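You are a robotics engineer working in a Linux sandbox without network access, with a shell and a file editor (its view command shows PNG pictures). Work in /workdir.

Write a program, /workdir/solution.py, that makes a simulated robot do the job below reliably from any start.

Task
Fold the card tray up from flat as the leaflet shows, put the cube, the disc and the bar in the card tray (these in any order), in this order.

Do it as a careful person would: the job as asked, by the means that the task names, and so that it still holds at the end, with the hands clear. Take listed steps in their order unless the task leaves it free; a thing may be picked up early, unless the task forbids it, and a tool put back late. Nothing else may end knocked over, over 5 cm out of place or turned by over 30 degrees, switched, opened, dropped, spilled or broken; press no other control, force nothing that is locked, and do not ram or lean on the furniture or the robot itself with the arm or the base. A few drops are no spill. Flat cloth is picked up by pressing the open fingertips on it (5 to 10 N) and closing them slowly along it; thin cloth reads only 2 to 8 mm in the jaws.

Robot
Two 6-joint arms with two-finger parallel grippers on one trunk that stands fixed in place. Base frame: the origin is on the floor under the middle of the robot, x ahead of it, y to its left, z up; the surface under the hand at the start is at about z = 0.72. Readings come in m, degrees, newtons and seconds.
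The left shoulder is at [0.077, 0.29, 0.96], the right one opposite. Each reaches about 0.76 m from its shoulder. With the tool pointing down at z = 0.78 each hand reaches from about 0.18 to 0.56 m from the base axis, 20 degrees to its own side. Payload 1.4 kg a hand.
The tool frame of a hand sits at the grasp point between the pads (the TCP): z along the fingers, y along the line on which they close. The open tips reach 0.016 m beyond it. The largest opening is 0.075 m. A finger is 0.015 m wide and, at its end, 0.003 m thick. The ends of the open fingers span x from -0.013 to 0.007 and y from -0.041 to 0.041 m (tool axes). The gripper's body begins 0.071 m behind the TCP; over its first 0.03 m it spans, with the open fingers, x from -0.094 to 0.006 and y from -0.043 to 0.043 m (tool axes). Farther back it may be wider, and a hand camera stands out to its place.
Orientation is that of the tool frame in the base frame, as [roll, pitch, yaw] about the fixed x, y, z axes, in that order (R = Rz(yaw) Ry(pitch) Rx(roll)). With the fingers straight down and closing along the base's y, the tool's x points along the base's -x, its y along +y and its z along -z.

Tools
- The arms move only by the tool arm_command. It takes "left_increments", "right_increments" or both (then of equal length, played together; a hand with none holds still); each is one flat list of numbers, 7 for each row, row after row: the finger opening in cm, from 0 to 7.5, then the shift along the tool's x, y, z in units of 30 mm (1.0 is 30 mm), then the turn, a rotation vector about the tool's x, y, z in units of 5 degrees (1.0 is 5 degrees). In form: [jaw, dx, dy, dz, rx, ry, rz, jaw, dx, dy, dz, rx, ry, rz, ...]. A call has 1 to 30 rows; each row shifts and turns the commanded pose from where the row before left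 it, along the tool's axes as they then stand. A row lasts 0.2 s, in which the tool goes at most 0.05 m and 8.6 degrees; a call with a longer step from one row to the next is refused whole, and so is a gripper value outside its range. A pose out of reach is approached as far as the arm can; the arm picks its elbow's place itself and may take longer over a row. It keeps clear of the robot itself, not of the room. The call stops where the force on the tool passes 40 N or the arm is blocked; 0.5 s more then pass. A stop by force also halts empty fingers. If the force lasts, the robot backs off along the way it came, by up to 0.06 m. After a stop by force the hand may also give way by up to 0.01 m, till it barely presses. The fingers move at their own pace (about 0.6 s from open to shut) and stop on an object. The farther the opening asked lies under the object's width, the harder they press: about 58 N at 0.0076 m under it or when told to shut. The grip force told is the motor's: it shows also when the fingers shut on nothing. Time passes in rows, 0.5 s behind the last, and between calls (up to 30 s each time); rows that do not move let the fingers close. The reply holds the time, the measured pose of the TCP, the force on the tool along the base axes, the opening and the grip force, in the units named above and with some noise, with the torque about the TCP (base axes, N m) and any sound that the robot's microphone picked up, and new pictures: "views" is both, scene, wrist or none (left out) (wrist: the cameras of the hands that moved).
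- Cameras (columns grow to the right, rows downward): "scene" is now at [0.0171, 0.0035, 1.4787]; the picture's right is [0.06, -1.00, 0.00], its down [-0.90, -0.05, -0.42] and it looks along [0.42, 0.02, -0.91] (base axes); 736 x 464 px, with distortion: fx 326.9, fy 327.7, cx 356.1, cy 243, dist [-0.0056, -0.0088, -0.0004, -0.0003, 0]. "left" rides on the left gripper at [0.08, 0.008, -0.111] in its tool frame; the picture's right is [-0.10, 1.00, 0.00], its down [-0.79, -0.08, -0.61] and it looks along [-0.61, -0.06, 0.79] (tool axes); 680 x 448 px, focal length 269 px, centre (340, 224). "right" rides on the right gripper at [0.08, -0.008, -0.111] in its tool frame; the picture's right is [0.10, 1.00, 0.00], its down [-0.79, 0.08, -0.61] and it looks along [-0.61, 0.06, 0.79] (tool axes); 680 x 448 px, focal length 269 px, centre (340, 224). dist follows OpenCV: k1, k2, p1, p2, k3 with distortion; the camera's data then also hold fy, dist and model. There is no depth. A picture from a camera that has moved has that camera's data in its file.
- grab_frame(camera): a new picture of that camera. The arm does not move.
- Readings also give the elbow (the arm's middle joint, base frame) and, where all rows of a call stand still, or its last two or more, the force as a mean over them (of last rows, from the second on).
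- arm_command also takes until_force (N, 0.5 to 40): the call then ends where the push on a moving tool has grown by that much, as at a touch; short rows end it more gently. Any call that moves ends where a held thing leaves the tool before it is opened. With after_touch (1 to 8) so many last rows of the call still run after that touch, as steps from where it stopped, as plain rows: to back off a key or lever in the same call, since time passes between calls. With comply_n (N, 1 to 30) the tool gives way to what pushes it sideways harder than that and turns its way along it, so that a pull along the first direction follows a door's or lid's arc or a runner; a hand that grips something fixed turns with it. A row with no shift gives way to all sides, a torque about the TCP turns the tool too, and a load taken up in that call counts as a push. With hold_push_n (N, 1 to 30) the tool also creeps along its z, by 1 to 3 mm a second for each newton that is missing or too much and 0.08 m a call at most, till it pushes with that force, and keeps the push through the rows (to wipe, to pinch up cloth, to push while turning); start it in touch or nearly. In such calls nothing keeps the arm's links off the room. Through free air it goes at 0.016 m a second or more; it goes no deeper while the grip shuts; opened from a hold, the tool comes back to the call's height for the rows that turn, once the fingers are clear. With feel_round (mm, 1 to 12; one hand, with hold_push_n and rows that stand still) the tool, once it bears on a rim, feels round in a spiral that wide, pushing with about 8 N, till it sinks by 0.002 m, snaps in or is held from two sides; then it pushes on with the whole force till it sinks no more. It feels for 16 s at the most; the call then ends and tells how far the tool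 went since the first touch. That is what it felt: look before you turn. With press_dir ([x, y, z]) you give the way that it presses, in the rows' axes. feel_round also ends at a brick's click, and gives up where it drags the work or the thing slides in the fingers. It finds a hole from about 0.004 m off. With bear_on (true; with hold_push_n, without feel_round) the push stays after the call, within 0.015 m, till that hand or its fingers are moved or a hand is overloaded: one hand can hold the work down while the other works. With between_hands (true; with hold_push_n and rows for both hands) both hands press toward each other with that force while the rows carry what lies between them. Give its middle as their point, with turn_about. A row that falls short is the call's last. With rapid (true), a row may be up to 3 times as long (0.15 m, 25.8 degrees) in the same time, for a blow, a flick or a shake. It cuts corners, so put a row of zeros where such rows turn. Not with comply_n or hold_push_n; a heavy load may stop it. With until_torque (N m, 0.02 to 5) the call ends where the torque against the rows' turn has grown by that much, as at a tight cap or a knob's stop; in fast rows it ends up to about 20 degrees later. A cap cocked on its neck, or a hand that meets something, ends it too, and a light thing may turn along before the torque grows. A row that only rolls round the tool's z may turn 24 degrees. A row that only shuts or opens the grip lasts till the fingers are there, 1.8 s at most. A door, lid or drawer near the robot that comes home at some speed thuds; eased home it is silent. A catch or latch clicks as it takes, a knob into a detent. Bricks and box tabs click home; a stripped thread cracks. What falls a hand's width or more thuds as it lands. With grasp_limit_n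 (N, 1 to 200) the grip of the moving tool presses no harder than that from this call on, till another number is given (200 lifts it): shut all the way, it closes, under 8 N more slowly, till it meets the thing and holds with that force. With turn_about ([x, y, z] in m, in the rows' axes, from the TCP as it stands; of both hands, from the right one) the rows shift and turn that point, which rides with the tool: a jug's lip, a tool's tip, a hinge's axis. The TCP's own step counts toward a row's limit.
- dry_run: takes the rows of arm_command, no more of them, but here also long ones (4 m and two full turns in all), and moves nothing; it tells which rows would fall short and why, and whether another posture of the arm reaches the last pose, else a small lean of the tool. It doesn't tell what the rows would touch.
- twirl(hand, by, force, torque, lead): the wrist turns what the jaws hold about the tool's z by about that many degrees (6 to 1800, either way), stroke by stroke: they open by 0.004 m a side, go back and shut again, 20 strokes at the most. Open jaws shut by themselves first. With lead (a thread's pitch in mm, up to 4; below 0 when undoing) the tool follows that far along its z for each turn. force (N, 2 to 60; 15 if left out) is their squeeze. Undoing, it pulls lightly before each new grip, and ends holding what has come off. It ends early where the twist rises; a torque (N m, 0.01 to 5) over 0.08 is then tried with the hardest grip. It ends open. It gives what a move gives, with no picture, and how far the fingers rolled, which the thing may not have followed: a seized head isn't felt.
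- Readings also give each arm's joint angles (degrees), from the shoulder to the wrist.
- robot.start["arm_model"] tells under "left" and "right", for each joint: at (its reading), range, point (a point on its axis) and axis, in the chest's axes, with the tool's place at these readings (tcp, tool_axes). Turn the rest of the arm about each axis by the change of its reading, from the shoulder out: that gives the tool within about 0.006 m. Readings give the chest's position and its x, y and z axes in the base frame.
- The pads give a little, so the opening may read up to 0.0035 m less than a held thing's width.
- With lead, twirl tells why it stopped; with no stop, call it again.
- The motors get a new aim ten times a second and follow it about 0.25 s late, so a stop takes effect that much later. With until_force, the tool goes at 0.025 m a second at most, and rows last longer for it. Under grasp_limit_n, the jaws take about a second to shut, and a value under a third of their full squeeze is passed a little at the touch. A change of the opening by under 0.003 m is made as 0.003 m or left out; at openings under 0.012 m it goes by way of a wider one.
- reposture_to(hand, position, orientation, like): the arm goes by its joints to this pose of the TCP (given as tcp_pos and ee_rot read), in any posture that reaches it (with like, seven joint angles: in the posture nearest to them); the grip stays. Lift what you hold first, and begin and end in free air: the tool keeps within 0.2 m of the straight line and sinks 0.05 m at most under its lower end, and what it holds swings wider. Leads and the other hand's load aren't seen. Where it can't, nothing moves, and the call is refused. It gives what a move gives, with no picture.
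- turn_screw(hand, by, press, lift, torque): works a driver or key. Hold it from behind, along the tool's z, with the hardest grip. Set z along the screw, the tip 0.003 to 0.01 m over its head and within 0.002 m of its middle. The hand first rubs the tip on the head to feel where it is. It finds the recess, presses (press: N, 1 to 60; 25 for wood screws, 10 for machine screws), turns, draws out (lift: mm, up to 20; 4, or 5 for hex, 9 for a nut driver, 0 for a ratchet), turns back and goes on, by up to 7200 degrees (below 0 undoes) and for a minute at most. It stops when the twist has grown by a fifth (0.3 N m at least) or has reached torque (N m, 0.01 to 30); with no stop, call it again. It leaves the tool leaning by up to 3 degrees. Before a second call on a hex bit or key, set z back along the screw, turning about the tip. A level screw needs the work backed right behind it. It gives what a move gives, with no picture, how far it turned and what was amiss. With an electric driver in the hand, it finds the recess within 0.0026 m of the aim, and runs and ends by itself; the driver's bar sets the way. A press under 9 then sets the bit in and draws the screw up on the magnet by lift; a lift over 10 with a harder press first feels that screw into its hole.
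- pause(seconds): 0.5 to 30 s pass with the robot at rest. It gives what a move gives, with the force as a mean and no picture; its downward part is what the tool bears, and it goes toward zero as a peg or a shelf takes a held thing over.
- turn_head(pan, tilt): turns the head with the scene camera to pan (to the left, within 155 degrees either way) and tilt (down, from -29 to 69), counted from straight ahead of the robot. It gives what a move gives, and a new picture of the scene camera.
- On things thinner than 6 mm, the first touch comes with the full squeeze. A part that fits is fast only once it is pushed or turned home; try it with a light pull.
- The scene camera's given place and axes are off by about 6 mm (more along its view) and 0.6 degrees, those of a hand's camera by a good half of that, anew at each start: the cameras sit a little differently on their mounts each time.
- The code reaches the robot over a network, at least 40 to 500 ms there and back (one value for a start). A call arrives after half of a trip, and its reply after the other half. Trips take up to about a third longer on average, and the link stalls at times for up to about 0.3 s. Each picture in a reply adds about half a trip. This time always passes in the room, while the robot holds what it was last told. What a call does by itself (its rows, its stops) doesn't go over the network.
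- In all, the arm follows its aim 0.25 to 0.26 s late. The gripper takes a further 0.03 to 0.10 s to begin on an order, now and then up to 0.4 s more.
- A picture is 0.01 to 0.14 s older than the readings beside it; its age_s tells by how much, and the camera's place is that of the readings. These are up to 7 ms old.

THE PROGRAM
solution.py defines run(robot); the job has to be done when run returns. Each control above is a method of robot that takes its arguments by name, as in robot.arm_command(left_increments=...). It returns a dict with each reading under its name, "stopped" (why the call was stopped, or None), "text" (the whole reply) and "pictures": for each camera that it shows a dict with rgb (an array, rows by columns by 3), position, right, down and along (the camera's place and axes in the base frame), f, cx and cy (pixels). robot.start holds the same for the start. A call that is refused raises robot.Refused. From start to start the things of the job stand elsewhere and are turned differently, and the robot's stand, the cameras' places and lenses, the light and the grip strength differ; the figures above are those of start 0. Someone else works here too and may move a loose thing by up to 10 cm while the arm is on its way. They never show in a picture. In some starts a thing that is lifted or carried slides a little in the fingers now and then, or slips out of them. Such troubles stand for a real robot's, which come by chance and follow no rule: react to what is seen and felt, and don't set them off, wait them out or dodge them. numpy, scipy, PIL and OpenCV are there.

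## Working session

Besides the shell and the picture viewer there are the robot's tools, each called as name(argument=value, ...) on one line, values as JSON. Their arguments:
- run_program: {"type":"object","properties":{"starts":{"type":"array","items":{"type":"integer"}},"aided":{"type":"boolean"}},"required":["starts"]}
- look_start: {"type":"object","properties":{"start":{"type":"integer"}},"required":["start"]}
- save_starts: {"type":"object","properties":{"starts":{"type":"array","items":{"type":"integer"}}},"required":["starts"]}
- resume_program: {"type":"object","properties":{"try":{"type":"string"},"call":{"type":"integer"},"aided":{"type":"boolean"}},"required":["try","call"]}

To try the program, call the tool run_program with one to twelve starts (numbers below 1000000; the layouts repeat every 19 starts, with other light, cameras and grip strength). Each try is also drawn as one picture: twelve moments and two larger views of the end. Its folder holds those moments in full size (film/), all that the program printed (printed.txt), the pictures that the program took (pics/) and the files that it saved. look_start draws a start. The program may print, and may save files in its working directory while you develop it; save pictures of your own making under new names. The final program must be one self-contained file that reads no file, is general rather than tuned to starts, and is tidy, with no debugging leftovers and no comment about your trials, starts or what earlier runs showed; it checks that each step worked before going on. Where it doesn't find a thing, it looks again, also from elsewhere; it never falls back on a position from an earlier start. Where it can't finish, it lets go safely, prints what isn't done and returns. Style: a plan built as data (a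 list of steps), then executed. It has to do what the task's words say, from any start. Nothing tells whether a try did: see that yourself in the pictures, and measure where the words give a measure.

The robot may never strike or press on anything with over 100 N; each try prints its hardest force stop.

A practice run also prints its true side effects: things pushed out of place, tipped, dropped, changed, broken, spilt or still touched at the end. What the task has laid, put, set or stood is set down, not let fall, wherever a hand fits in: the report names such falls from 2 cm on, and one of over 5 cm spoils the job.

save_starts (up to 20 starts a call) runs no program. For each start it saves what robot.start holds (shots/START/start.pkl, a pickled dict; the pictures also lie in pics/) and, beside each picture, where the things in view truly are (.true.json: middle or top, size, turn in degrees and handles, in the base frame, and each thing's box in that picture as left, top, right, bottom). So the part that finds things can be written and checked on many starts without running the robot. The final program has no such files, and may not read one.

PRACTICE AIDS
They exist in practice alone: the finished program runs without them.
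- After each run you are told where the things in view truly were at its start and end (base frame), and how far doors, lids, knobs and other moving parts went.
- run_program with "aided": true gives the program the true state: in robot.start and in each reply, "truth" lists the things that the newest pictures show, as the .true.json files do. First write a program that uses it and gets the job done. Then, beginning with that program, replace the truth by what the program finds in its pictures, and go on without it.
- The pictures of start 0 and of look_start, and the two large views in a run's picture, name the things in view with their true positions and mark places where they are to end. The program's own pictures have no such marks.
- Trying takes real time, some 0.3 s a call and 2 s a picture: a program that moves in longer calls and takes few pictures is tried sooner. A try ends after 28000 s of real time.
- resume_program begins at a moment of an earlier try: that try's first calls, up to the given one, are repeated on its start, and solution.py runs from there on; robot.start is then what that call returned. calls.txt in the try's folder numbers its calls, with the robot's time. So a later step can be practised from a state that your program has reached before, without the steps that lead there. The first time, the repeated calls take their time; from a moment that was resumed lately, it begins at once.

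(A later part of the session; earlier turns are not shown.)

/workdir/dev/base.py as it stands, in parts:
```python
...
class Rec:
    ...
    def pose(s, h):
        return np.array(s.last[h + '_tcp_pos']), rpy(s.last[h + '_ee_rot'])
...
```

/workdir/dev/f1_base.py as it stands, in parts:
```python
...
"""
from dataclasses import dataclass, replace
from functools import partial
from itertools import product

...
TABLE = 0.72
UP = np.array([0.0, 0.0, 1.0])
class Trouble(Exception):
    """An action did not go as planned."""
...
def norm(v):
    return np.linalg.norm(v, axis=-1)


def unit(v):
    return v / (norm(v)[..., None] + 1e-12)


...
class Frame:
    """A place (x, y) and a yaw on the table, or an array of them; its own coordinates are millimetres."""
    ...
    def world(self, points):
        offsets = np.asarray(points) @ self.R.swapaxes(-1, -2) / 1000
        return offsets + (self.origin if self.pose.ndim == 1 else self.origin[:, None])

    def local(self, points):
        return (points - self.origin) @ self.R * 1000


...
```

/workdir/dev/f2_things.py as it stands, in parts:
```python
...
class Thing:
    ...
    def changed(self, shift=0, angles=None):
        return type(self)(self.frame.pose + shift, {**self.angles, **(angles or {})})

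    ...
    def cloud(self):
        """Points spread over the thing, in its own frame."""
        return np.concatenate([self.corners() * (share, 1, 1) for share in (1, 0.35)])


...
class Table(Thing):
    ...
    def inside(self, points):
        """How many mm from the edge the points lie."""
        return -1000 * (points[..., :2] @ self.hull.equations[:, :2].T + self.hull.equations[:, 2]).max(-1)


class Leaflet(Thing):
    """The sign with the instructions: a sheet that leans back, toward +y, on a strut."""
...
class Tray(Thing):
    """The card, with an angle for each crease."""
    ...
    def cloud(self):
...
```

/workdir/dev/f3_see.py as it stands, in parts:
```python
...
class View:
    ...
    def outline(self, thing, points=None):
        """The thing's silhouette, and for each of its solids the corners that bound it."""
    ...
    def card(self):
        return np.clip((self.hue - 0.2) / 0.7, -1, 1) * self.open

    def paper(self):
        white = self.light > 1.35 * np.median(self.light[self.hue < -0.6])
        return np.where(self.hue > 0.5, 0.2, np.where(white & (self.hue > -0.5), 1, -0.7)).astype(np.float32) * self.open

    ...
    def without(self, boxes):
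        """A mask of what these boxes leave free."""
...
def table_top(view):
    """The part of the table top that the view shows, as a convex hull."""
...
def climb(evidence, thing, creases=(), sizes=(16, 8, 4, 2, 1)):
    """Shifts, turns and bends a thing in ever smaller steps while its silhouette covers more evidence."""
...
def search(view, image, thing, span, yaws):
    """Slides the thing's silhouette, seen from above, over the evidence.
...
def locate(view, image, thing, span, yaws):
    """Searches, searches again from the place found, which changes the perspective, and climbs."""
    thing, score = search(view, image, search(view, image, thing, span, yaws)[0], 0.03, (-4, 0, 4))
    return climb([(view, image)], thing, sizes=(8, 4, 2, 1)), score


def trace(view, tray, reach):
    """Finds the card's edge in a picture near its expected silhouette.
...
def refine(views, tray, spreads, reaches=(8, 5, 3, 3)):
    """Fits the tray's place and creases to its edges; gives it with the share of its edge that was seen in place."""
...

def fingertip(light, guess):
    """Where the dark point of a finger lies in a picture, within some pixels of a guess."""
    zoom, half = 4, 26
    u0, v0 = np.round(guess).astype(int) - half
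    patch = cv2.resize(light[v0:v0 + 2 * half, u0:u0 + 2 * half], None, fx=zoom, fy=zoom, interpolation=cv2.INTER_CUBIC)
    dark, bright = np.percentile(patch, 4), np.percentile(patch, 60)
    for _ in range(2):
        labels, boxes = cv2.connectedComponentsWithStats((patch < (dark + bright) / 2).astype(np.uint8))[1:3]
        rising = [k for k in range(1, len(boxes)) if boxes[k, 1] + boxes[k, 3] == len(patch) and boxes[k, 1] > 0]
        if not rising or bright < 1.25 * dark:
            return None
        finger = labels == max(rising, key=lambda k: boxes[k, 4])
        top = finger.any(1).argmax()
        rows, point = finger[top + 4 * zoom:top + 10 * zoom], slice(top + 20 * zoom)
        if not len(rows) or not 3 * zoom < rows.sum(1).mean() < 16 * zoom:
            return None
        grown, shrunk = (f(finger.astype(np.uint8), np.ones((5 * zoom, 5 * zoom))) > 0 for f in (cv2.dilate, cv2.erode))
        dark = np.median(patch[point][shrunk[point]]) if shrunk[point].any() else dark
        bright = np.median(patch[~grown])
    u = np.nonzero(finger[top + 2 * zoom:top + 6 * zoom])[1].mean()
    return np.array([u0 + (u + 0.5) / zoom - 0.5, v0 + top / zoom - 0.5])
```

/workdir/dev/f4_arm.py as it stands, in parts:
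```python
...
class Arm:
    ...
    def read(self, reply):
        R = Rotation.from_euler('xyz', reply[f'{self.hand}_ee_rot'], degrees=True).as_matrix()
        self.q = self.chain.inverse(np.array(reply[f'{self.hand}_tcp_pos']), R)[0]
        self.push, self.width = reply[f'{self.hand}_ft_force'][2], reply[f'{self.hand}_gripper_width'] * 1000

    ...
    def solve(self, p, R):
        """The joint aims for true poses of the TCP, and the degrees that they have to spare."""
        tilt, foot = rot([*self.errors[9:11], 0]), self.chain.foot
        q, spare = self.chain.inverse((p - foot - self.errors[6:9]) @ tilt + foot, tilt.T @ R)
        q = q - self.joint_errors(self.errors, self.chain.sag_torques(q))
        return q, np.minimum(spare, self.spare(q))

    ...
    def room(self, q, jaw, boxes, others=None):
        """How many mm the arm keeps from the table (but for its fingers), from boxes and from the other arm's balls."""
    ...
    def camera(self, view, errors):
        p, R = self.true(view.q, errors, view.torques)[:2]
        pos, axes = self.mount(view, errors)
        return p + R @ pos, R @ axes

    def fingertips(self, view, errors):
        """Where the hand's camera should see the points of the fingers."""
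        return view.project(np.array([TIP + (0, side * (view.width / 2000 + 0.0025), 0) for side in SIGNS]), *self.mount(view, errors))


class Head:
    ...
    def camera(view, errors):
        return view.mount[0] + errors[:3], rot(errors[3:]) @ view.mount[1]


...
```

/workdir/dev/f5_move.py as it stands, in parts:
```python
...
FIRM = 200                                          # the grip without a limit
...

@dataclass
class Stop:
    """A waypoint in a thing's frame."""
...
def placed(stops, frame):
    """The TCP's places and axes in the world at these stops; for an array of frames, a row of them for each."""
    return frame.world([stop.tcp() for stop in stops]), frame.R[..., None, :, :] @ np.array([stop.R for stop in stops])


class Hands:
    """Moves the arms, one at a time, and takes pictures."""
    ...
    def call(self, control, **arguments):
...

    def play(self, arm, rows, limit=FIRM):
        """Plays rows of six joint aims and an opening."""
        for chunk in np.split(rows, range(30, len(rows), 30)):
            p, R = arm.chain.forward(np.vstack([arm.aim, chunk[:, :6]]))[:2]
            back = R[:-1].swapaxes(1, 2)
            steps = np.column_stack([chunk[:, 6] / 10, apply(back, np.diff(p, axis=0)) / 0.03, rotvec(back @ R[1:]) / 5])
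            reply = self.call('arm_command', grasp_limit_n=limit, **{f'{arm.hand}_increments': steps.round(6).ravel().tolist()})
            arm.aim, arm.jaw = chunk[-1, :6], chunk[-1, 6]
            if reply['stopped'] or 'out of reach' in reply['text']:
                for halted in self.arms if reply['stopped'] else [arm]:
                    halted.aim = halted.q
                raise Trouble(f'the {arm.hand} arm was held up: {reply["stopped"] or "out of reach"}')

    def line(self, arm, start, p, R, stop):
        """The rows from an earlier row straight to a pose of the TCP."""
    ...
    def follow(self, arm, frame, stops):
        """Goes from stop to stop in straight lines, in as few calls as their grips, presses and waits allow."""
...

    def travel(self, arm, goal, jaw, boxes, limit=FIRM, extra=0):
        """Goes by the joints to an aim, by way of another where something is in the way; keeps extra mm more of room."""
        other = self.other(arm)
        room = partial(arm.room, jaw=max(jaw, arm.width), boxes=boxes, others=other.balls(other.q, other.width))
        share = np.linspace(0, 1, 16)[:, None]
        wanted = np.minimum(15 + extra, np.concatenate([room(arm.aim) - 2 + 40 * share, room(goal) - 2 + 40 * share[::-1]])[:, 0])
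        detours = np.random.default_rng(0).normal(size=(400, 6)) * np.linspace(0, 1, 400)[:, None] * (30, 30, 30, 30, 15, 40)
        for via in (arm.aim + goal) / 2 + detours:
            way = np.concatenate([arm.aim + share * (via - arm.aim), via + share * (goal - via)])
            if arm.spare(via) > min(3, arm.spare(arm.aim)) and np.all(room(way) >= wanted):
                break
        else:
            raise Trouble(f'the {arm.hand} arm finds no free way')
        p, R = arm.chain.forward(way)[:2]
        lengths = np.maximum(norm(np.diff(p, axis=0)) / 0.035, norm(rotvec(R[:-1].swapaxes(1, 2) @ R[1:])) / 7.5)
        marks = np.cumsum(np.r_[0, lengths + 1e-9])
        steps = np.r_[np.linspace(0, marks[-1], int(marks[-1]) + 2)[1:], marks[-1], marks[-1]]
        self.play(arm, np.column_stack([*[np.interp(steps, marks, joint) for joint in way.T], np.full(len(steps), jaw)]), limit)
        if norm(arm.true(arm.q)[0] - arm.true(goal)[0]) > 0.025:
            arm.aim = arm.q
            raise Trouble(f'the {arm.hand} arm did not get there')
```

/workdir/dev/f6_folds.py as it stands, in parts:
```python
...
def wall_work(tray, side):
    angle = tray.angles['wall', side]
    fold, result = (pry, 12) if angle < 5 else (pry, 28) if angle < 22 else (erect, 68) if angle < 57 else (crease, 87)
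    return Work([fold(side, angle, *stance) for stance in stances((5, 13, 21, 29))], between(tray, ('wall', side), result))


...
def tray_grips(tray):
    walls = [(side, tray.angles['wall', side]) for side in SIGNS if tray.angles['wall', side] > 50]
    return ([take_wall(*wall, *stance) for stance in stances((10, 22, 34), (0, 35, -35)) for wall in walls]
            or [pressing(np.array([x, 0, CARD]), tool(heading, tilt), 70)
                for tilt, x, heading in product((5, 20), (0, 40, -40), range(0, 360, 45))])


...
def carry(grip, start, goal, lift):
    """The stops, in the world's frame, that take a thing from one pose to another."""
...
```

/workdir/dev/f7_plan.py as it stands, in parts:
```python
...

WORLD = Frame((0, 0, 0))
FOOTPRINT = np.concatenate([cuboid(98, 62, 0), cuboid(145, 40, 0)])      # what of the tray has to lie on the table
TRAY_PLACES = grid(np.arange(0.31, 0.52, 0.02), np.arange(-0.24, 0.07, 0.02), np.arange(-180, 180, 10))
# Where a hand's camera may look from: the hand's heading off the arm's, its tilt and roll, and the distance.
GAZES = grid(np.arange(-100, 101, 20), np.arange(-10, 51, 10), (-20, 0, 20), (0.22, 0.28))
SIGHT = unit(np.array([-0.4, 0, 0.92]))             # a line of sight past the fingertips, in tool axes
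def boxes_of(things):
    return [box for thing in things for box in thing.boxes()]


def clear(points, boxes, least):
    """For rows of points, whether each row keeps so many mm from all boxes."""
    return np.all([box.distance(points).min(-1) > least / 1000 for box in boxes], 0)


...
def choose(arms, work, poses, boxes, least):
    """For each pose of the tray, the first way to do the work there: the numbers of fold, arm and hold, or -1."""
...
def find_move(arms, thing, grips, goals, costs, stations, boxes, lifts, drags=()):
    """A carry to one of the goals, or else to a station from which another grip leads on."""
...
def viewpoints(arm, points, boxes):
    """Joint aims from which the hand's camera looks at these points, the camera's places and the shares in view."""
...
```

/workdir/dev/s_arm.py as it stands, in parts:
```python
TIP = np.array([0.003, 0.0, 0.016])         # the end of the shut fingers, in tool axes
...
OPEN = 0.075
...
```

```bash
cd /workdir/dev; python - <<'E'
s=open('f5_move.py').read()
s=s.replace("def play(self, arm, rows, limit=FIRM):","def play(self, arm, rows, limit=FIRM, **options):")
s=s.replace("""            reply = self.call('arm_command', grasp_limit_n=limit, **{f'{arm.hand}_increments': steps.round(6).ravel().tolist()})
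""","""            options[f'{arm.hand}_increments'] = steps.round(6).ravel().tolist()
            reply = self.call('arm_command', grasp_limit_n=limit, **options)
""")
s=s.replace('''    def travel(self, arm, goal, jaw, boxes, limit=FIRM, extra=0):
        """Goes by the joints to an aim, by way of another where something is in the way; keeps extra mm more of room."""''','''    def travel(self, arm, goal, jaw, boxes):
        """Goes by the joints to an aim, by way of another where something is in the way."""''')
s=s.replace("15 + extra","20").replace("np.full(len(steps), jaw)]), limit)","np.full(len(steps), jaw)]))")
s=s.rstrip()+'''

    def withdraw(self, arm):
        """Sets down what a hand may hold, opens it a little and draws it back out of the work."""
        here, R = arm.tip(arm.q)
        if arm.jaw == 0 and arm.width > 1.5:
            with suppress(Trouble):
                down = self.line(arm, [*arm.aim, 0], here * (1, 1, 0) + UP * TABLE - R @ TIP, R, Stop(here, R, 0, pace=4, grip=FIRM))
                self.play(arm, down, until_force=8)
            here, R = arm.tip(arm.q)
        loose = Stop(WORLD.local(here), R, np.clip(arm.width + 14, 30, OPEN), rest=4)
        self.follow(arm, WORLD, [loose])
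        for way in (-R[:, 2], UP, unit(UP - R[:, 2] + unit(arm.chain.foot - here))) if loose.place[2] < 120 else ():
            with suppress(Trouble):
                return self.follow(arm, WORLD, [replace(loose, place=loose.place + way * (130 - loose.place[2]), pace=12, rest=0)])


'''
open('f5_move.py','w').write(s)
s=open('f1_base.py').read()
s=s.replace('from dataclasses','from contextlib import suppress\nfrom dataclasses')
s=s.replace('''@dataclass
class Box:''','''WORLD = Frame((0, 0, 0))


@dataclass
class Box:''')
open('f1_base.py','w').write(s)
s=open('f7_plan.py').read()
s=s.replace('WORLD = Frame((0, 0, 0))\n','')
open('f7_plan.py','w').write(s)
s=open('f3_see.py').read()
s=s.replace('''def fingertip(''','''def fit_tray(views, guesses, spreads, span, yaws):
    """The tray that fits the views best, starting from several guesses at its creases; the last view shows it whole."""
    evidence = [(view, view.card()) for view in views]
    found = [climb(evidence, search(*evidence[-1], guess, span, yaws)[0], sizes=(4, 2)) for guess in guesses]
    loose = [crease for crease, spread in spreads.items() if spread > 10]
    return refine(views, climb(evidence, max(found, key=partial(covered, evidence)), loose, (4, 2, 1)), spreads)


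def fingertip(''')
open('f3_see.py','w').write(s)
E
cat > f8_job.py <<'E'
# ---------------------------------------------------------------------------------------------------- the job

HEAD_POSES = ((-12, 58), (-22, 64), (0, 52))        # pan and tilt
SLOTS = {Bar: (0,), Cube: (53, -53), Disc: (-53, 53)}


class Job:
    """What is known of the things on the table, and the actions that change them."""

    def __init__(self, robot):
        self.hands = Hands(robot)
        self.arms = self.hands.arms[::-1]
        self.table = self.tray = self.leaflet = None
        self.parts, self.locked, self.placed = {}, set(), set()
        self.calibrated, self.head_poses = False, cycle(HEAD_POSES)

    def around(self, *apart):
        """The boxes that hold the things on the table, apart from those named."""
        return boxes_of(thing for thing in (self.leaflet, self.tray, *self.parts.values()) if thing and thing not in apart)

    def away(self):
        return [arm for arm in self.arms if norm(arm.aim - PARKED[arm.hand]) > 0.1]

    def park(self):
        for arm in sorted(self.away(), key=lambda arm: -arm.tip(arm.q)[0][2]):
            self.hands.travel(arm, PARKED[arm.hand], OPEN, self.around())

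    def let_go(self):
        for arm in self.away():
            with suppress(Trouble):
                self.hands.withdraw(arm)

    # ------------------------------------------------------------------------------------------------ looking

    def survey(self):
        """Finds the table, the flat blank, the leaflet and the parts."""
        for arm in self.away():
            self.hands.travel(arm, np.r_[arm.aim[0], PARKED[arm.hand][1:]], OPEN, [])
        self.park()
        self.hands.call('turn_head', **dict(zip(('pan', 'tilt'), next(self.head_poses))))
        scene = self.hands.view('scene')
        self.table = table_top(scene)
        middle = self.table.points().mean(0)[:2]
        self.leaflet = locate(scene, scene.paper(), Leaflet((*middle, -135)), 0.35, np.arange(-60, 61, 5))[0]
        blank, quality = fit_tray([scene], [Tray((*middle, -135))], {}, 0.35, np.arange(-88, 90, 4))
        if quality < 0.45:
            raise Trouble('the blank is not to be seen')
        self.tray = blank
        self.find_parts(scene)

    def find_parts(self, view, kinds=PARTS):
        """Notes where the view shows these parts on the table."""
        free = cv2.erode(view.outline(self.table)[0], np.ones((3, 3))) * view.without(boxes_of([self.leaflet, self.tray]))
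        for kind in set(kinds) - self.placed:
            part, score = locate(view, view.part(kind) * free, kind((*self.table.points().mean(0)[:2], 0)), 0.45,
                                 np.arange(0, kind.period, 15))
            if score > 0.42:
                self.parts[kind] = part

    def calibrate(self):
        """Shows the blank to each hand's camera from many sides, and fits the errors of the arms and cameras to it."""
        shots, tips = [(self.hands.cameras['scene'], self.hands.view('scene'), self.tray)], []
        for arm in self.arms:
            aims, _, seen = viewpoints(arm, self.tray.points(), self.around())
            aims, picks, points = aims[seen > 0.6 * seen.max(initial=0)], [PARKED[arm.hand]], []
            for _ in range(min(8, len(aims))):
                picks.append(aims[norm((aims[:, None] - picks) * (2, 1, 1, 1, 1, 0.5)).min(1).argmax()])
            for aim in sorted(picks[1:], key=lambda aim: aim[5]):
                self.hands.travel(arm, aim, OPEN, self.around())
                view = self.hands.view(arm.hand)
                shots.append((arm, view, locate(view, view.card(), self.tray, 0.05, np.arange(-12, 13, 4))[0]))
                points.append([fingertip(view.light, guess) for guess in arm.fingertips(view, arm.errors)])
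            points = [pair for pair in points if all(point is not None for point in pair)]
            tips += [(arm, view, np.median(points, 0))] if points else []
            self.park()
        before = self.tray
        self.look()
        if norm(self.tray.points() - before.points()).max() > 0.005:
            raise Trouble('the blank was moved meanwhile')
        for reach in (14, 5):
            edges = [(carrier, view, trace(view, blank, reach)) for carrier, view, blank in shots]
            self.tray, misses = calibrate([edge for edge in edges if len(edge[2][0]) > 20], tips, self.tray)
            for carrier, view, _ in shots:
                view.pos, view.R = carrier.camera(view, carrier.errors)
            shots = [(carrier, view, self.tray) for carrier, view, _ in shots]
        if len(misses) < 9 or np.median(misses) > 1:
            raise Trouble('the pictures of the blank do not agree')
        self.calibrated, self.table = True, table_top(shots[0][1])
        self.leaflet = climb([(shots[0][1], shots[0][1].paper())], self.leaflet)
        self.find_parts(shots[0][1])

    def gaze(self, arm, points, frame=None):
        """A list with a hand camera's view of the points, if the arm can get one; with a frame, from over its x axis."""
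        aims, eyes, seen = viewpoints(arm, points, self.around())
        if not len(aims):
            return []
        aside = np.abs(frame.local(eyes)[:, 1]) / 200 if frame else norm(eyes - points.mean(0))
        self.hands.travel(arm, aims[np.argmax(seen - aside - norm(aims - arm.aim) / 1000)], OPEN, self.around())
        return [self.hands.view(arm.hand)]

    def look(self, arms=(), outcomes=({},)):
        """Measures the tray's place and creases anew, in views of these hands' cameras and of the scene camera."""
        angles, guesses = self.tray.angles, [self.tray.changed(0, outcome) for outcome in outcomes]
        spreads = {c: 2 for c in angles if abs(angles[c]) > 5} | {c: 5 for c in angles if c[0] == 'ear' and angles['wall', c[2]] > 57}
        spreads |= dict.fromkeys(outcomes[0], 20)
        corners = np.concatenate([np.arange(len(Tray.FLAT)), *[CARRIED[crease] for crease in outcomes[0]] * 3])
        views = []
        for arms, span, turn in ((arms, 0.05, 15), ((), 0.25, 88), (self.arms, 0.25, 88)):
            for arm in arms:
                views += self.gaze(arm, self.tray.points()[corners], self.tray.frame)
                self.park()
            self.park()
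            scene = self.hands.view('scene')
            tray, quality = fit_tray(views + [scene], guesses, spreads, span, np.arange(-turn, turn + 1, 5))
            if quality > 0.5:
                self.tray = tray
                return self.find_parts(scene)
        raise Trouble('the tray is not to be seen')

    def approach(self, arm, stop, thing, ignored=()):
        """Brings a hand to its first stop over a thing."""
        self.hands.travel(arm, arm.solve(*placed([stop], thing.frame))[0][0], 0 if stop.grip else stop.gap, self.around())

    def check_tray(self, arm):
        """Makes sure, from the hand that is about to touch it, that the tray is still in its place."""
        view = self.hands.view(arm.hand)
        moved = climb([(view, view.card())], self.tray, sizes=(16, 8, 4))
        if norm(moved.frame.origin - self.tray.frame.origin) > 0.014 or abs(moved.frame.yaw - self.tray.frame.yaw) > 8:
            raise Trouble('the tray is not where it was')

    # ------------------------------------------------------------------------------------------------ working

    def fold(self, works, later=()):
        """Does one of the works, or else first moves the tray to where the first of them, and what comes later, can be done."""
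        boxes, here = self.around(self.tray), self.tray.frame.pose[None]
        offers = [(*choose(self.arms, work, here, boxes, 3)[0], work) for work in works]
        offers = [offer for offer in offers if offer[0] >= 0]
        if not offers:
            return self.move_tray([works[0], *later])
        fold, k, held, work = min(offers, key=lambda offer: offer[0])
        arm, holder, stops, holding = self.arms[k], self.arms[1 - k], work.folds[fold], work.holds[held]
        with self.watching([arm], work.outcomes):
            for n, (mover, way) in enumerate([(holder, holding), (arm, stops)][not holding:]):
                self.approach(mover, way[0], self.tray)
                if n == 0:
                    self.check_tray(mover)
                self.hands.follow(mover, self.tray.frame, way[1:])
            if holding:
                self.hands.follow(holder, self.tray.frame, holding[:1])
                self.hands.travel(holder, PARKED[holder.hand], OPEN, self.around())

    @contextmanager
    def watching(self, arms, outcomes=({},)):
        """Looks at the tray after an action, also if that was broken off."""
        try:
            yield
        except Trouble:
            self.let_go()
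            self.park()
            self.look(arms, outcomes)
            raise
        self.look(arms, outcomes)

    def move_tray(self, works):
        boxes, frames = self.around(self.tray), Frame(TRAY_PLACES)
        free = (self.table.inside(frames.world(FOOTPRINT)).min(1) > 0) & clear(frames.world(self.tray.cloud()), boxes, 15)
        stations, stages = TRAY_PLACES[free], []
        goals, costs = stations, np.zeros(len(stations))
        for work in works:
            choice = choose(self.arms, work, goals, boxes, 10)[:, 0]
            if not np.any(choice >= 0):
                break
            goals, costs = goals[choice >= 0], (costs + choice / len(work.folds))[choice >= 0]
            stages.append((goals, costs))
        grips = tray_grips(self.tray)
        for goals, costs in stages[::-1]:
            move = find_move(self.arms, self.tray, grips, goals, costs, stations, boxes, (40, 75))
            if move:
                break
        else:
            raise Trouble('there is no room to go on')
        arm, grip, goal, lift = move
        with self.watching([arm]):
            self.approach(arm, grip[0], self.tray)
            self.check_tray(arm)
            self.hands.follow(arm, WORLD, carry(grip, self.tray.frame.pose, goal, lift)[1:])
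            self.tray = Tray(goal, self.tray.angles)

    def raise_wall(self, least):
        tray = self.tray
        sides = sorted((side for side in SIGNS if tray.angles['wall', side] < least), key=lambda side: -tray.angles['wall', side])
        self.fold([wall_work(tray, side) for side in sides[:1 if tray.angles['wall', sides[0]] > 5 else 2]])


E
sed -i 's/from contextlib import suppress/from contextlib import contextmanager, suppress/; s/from itertools import product/from itertools import cycle, product/' f1_base.py
```

```text
(no output)
```

```bash
cd /workdir; ls; ls dev; wc -l dev/f*.py
```

```text
dev
pics
runs
shots
solution.py
start0
tmp
arm0.py
base.py
cal.pkl
cal1.py
cal2.py
cal3.pkl
cal3.py
cal4.py
chain2.py
dry.py
e1.py
e10.py
e11.py
e12.py
e13.py
e14.py
e15.py
e16.py
e17.py
e18.py
e19.py
e2.py
e20.py
e21.py
e22.py
e23.py
e24.py
e3.py
e4.py
e5.py
e6.py
e7.py
e8.py
e9.py
f1_base.py
f2_things.py
f3_see.py
f4_arm.py
f5_move.py
f6_folds.py
f7_plan.py
f8_job.py
fake.py
fit2.py
geo1.py
kin.py
leaflets.pkl
map1.py
mk.sh
mont.py
plate1.py
r.py
rect.py
rect2.py
s_arm.py
s_base.py
s_view.py
t_apex.py
t_col.py
t_fit.py
t_leaf.py
t_map.py
t_parts.py
t_room.py
t_tips.py
vis0.py
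xp.py
  119 dev/f1_base.py
  145 dev/f2_things.py
  226 dev/f3_see.py
  205 dev/f4_arm.py
  137 dev/f5_move.py
  210 dev/f6_folds.py
   89 dev/f7_plan.py
  194 dev/f8_job.py
   12 dev/fake.py
   38 dev/fit2.py
 1375 total
```

```bash
cd /workdir; cat dev/f1_base.py dev/f2_things.py
```

```text
"""Folds a card tray up from its flat blank and puts a cube, a disc and a bar in it.

World places are in metres in the robot's base frame. Places on the tray are in millimetres in the tray's frame:
x runs along the tray toward the end that is being closed, y across it, z up from the table. Angles are degrees.
"""
from contextlib import contextmanager, suppress
from dataclasses import dataclass, replace
from functools import partial
from itertools import cycle, product

import cv2
import numpy as np
from scipy.ndimage import map_coordinates
from scipy.optimize import least_squares
from scipy.spatial import ConvexHull
from scipy.spatial.transform import Rotation

HANDS = ('left', 'right')
TABLE = 0.72
UP = np.array([0.0, 0.0, 1.0])


class Trouble(Exception):
    """An action did not go as planned."""


# ---------------------------------------------------------------------------------------------------- geometry

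def sin(degrees):
    return np.sin(np.radians(degrees))


def cos(degrees):
    return np.cos(np.radians(degrees))


def turn(axis, degrees):
    """The turn about x, y or z (0, 1, 2), for one angle or an array of them."""
    c, s = cos(degrees), sin(degrees)
    R = np.zeros(np.shape(degrees) + (3, 3))
    i, j = (axis + 1) % 3, (axis + 2) % 3
    R[..., axis, axis], R[..., i, i], R[..., j, j], R[..., j, i], R[..., i, j] = 1, c, c, s, -s
    return R


rx, ry, rz = (partial(turn, axis) for axis in range(3))


def rot(vector):
    return cv2.Rodrigues(np.radians(vector))[0]


def rotvec(R):
    return Rotation.from_matrix(R).as_rotvec(degrees=True)


def apply(R, v):
    return (R @ np.asarray(v, float)[..., None])[..., 0]


def norm(v):
    return np.linalg.norm(v, axis=-1)


def unit(v):
    return v / (norm(v)[..., None] + 1e-12)


def atan2(y, x):
    return np.degrees(np.arctan2(y, x))


def wrap(degrees, period=360):
    return (degrees + period / 2) % period - period / 2


def tool(heading, tilt=0, roll=0):
    """Tool axes from the hand's heading, the fingers' lean toward it, and their lean to its left."""
    return rz(heading) @ ry(-np.asarray(tilt)) @ rx(roll) @ np.diag([-1.0, 1.0, -1.0])


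def grid(*axes):
    return np.stack(np.meshgrid(*axes, indexing='ij'), -1).reshape(-1, len(axes))


def cuboid(*half):
    return grid(*[(-h, h) for h in half])


class Frame:
    """A place (x, y) and a yaw on the table, or an array of them; its own coordinates are millimetres."""

    def __init__(self, pose):
        self.pose = np.array(pose, float)
        self.origin, self.yaw = self.pose * (1, 1, 0) + UP * TABLE, self.pose[..., 2]
        self.R = rz(self.yaw)

    def world(self, points):
        offsets = np.asarray(points) @ self.R.swapaxes(-1, -2) / 1000
        return offsets + (self.origin if self.pose.ndim == 1 else self.origin[:, None])

    def local(self, points):
        return (points - self.origin) @ self.R * 1000


WORLD = Frame((0, 0, 0))


@dataclass
class Box:
    centre: np.ndarray
    axes: np.ndarray
    half: np.ndarray

    def distance(self, points):
        beyond = np.abs((points - self.centre) @ self.axes) - self.half
        return norm(np.maximum(beyond, 0)) + np.minimum(beyond.max(-1), 0)


# ---------------------------------------------------------------------------------------------------- the things

CARD = 3.0                                          # the card's thickness
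SIDE, WALL = 61.5, 53.4                             # a long wall's crease and its width
EAR = 94.9                                          # an ear's crease
END_CREASES = {'outer': 98.3, 'top': 151.3, 'inner': 158.15}
SIGNS = (1, -1)


def blank_panels():
    """The blank's convex panels, each with its outline and the creases that carry it."""
    def strip(x0, y0, x1, y1):
        return [(x0, -y0), (x1, -y1), (x1, y1), (x0, y0)]

    panels = [(strip(-98.3, SIDE, 98.3, SIDE), [])]
    for side in SIGNS:
        panels.append((np.array([(-EAR, SIDE), (EAR, SIDE), (EAR, 114.9), (-EAR, 114.9)]) * (1, side), [('wall', side)]))
    for end in SIGNS:
        creases = [(name, end) for name in END_CREASES]
        strips = strip(98.3, 63, 151.3, 63), strip(151.3, 59.5, 158.15, 59), strip(158.15, 59, 209.7, 56)
        panels += [(np.array(outline) * (end, 1), creases[:k + 1]) for k, outline in enumerate(strips)]
        for side in SIGNS:
            ear = np.array([(EAR, 65), (152.8, 66), (152.8, 96.9), (127.8, 110.7), (EAR, 112.9)])
            tab = np.array(strip(209.7, 11, 212.5, 11)) + (0, 32.5)
            panels += [(ear * (end, side), [('wall', side), ('ear', end, side)]), (tab * (end, side), creases)]
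    return [(np.array([(x, y, z) for z in (0, CARD) for x, y in outline]), creases) for outline, creases in panels]


class Thing:
    """A thing on the table, as convex solids that its frame places."""
    size, droop = None, 0                           # droop: how many mm its far side hangs down when it is carried

    def __init__(self, pose, angles=None):
        self.frame, self.angles = Frame(pose), dict(angles or {})

    def changed(self, shift=0, angles=None):
        return type(self)(self.frame.pose + shift, {**self.angles, **(angles or {})})

    def corners(self):
        return cuboid(*self.size / 2) + UP * self.size[2] / 2

    def solids(self):
        return [np.arange(len(self.corners()))]

    def points(self):
        return self.frame.world(self.corners())

    def boxes(self):
        return [Box(self.frame.world(UP * self.size[2] / 2), self.frame.R, self.size / 2000)]

    def cloud(self):
        """Points spread over the thing, in its own frame."""
        return np.concatenate([self.corners() * (share, 1, 1) for share in (1, 0.35)])


class Cube(Thing):
    name, size, period, black = 'cube', np.array([33.0, 33.0, 33.0]), 90, True


class Bar(Thing):
    name, size, period, black = 'bar', np.array([70.0, 18.0, 18.0]), 180, False


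class Disc(Thing):
    name, size, period, black = 'disc', np.array([46.0, 46.0, 20.0]), 15, False

    def corners(self):
        around, z = grid(np.arange(0, 360, 15), (0, self.size[2])).T
        return np.stack([cos(around) * self.size[0] / 2, sin(around) * self.size[0] / 2, z], -1)


class Table(Thing):
    """The convex hull of places (x, y) on the table top."""

    def __init__(self, places):
        super().__init__((0, 0, 0))
        self.hull = ConvexHull(places)

    def corners(self):
        return self.hull.points[self.hull.vertices] @ np.eye(2, 3) * 1000

    def inside(self, points):
        """How many mm from the edge the points lie."""
        return -1000 * (points[..., :2] @ self.hull.equations[:, :2].T + self.hull.equations[:, 2]).max(-1)


class Leaflet(Thing):
    """The sign with the instructions: a sheet that leans back, toward +y, on a strut."""

    def corners(self):
        return np.array([(-210, 0, 0), (210, 0, 0), (210, 0, 297), (-210, 0, 297)]) @ rx(-27).T

    def boxes(self):
        sheet = Box(self.frame.world(rx(-27) @ (0, 30, 148)), self.frame.R @ rx(-27), np.array([0.21, 0.03, 0.15]))
        return [sheet, Box(self.frame.world((0, 150, 120)), self.frame.R, np.array([0.21, 0.05, 0.12]))]


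class Tray(Thing):
    """The card, with an angle for each crease."""
    droop, PANELS = 25, blank_panels()
    FLAT = np.concatenate([corners for corners, _ in PANELS])
    SOLIDS = np.split(np.arange(len(FLAT)), np.cumsum([len(corners) for corners, _ in PANELS])[:-1])
    # Each crease with the coordinate that it crosses, that coordinate's sign and its place; outermost first.
    CREASES = {**{(name, end): (0, end, END_CREASES[name]) for name in ('inner', 'top', 'outer') for end in SIGNS},
               **{('ear', end, side): (0, end, EAR) for end in SIGNS for side in SIGNS},
               **{('wall', side): (1, side, SIDE) for side in SIGNS}}

    def __init__(self, pose, angles=None):
        super().__init__(pose, angles or dict.fromkeys(self.CREASES, 0.0))

    def corners(self):
        corners = self.FLAT.copy()
        for crease, (i, sign, place) in self.CREASES.items():
            k = CARRIED[crease]
            bent = (sign * corners[k, i] - place + 1j * (corners[k, 2] - CARD / 2)) * np.exp(1j * np.radians(self.angles[crease]))
            corners[k, i], corners[k, 2] = sign * (bent.real + place), bent.imag + CARD / 2
        return corners

    def solids(self):
        return self.SOLIDS

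    def boxes(self):
        points, boxes = self.points(), []
        for solid in self.SOLIDS:
            P = points[solid]
            up, along = unit(P[len(P) // 2] - P[0]), unit(P[-1] - P[len(P) // 2])
            axes = np.stack([along, np.cross(up, along), up], -1)
            low, high = (P @ axes).min(0), (P @ axes).max(0)
            boxes.append(Box(axes @ (low + high) / 2, axes, (high - low) / 2))
        return boxes

    def cloud(self):
        corners, points = self.corners(), []
        for solid in self.SOLIDS:
            a, b, *_, c, d = corners[solid[:len(solid) // 2]]
            u, v = grid(*[np.linspace(0, 1, 2 + int(norm(e - a) / 30)) for e in (b, d)]).T[..., None]
            points.append((a + u * (b - a)) * (1 - v) + (d + u * (c - d)) * v)
        return np.concatenate(points)


CARRIED = {crease: np.concatenate([solid for solid, (_, creases) in zip(Tray.SOLIDS, Tray.PANELS) if crease in creases])
           for crease in Tray.CREASES}
PARTS = (Bar, Cube, Disc)
```

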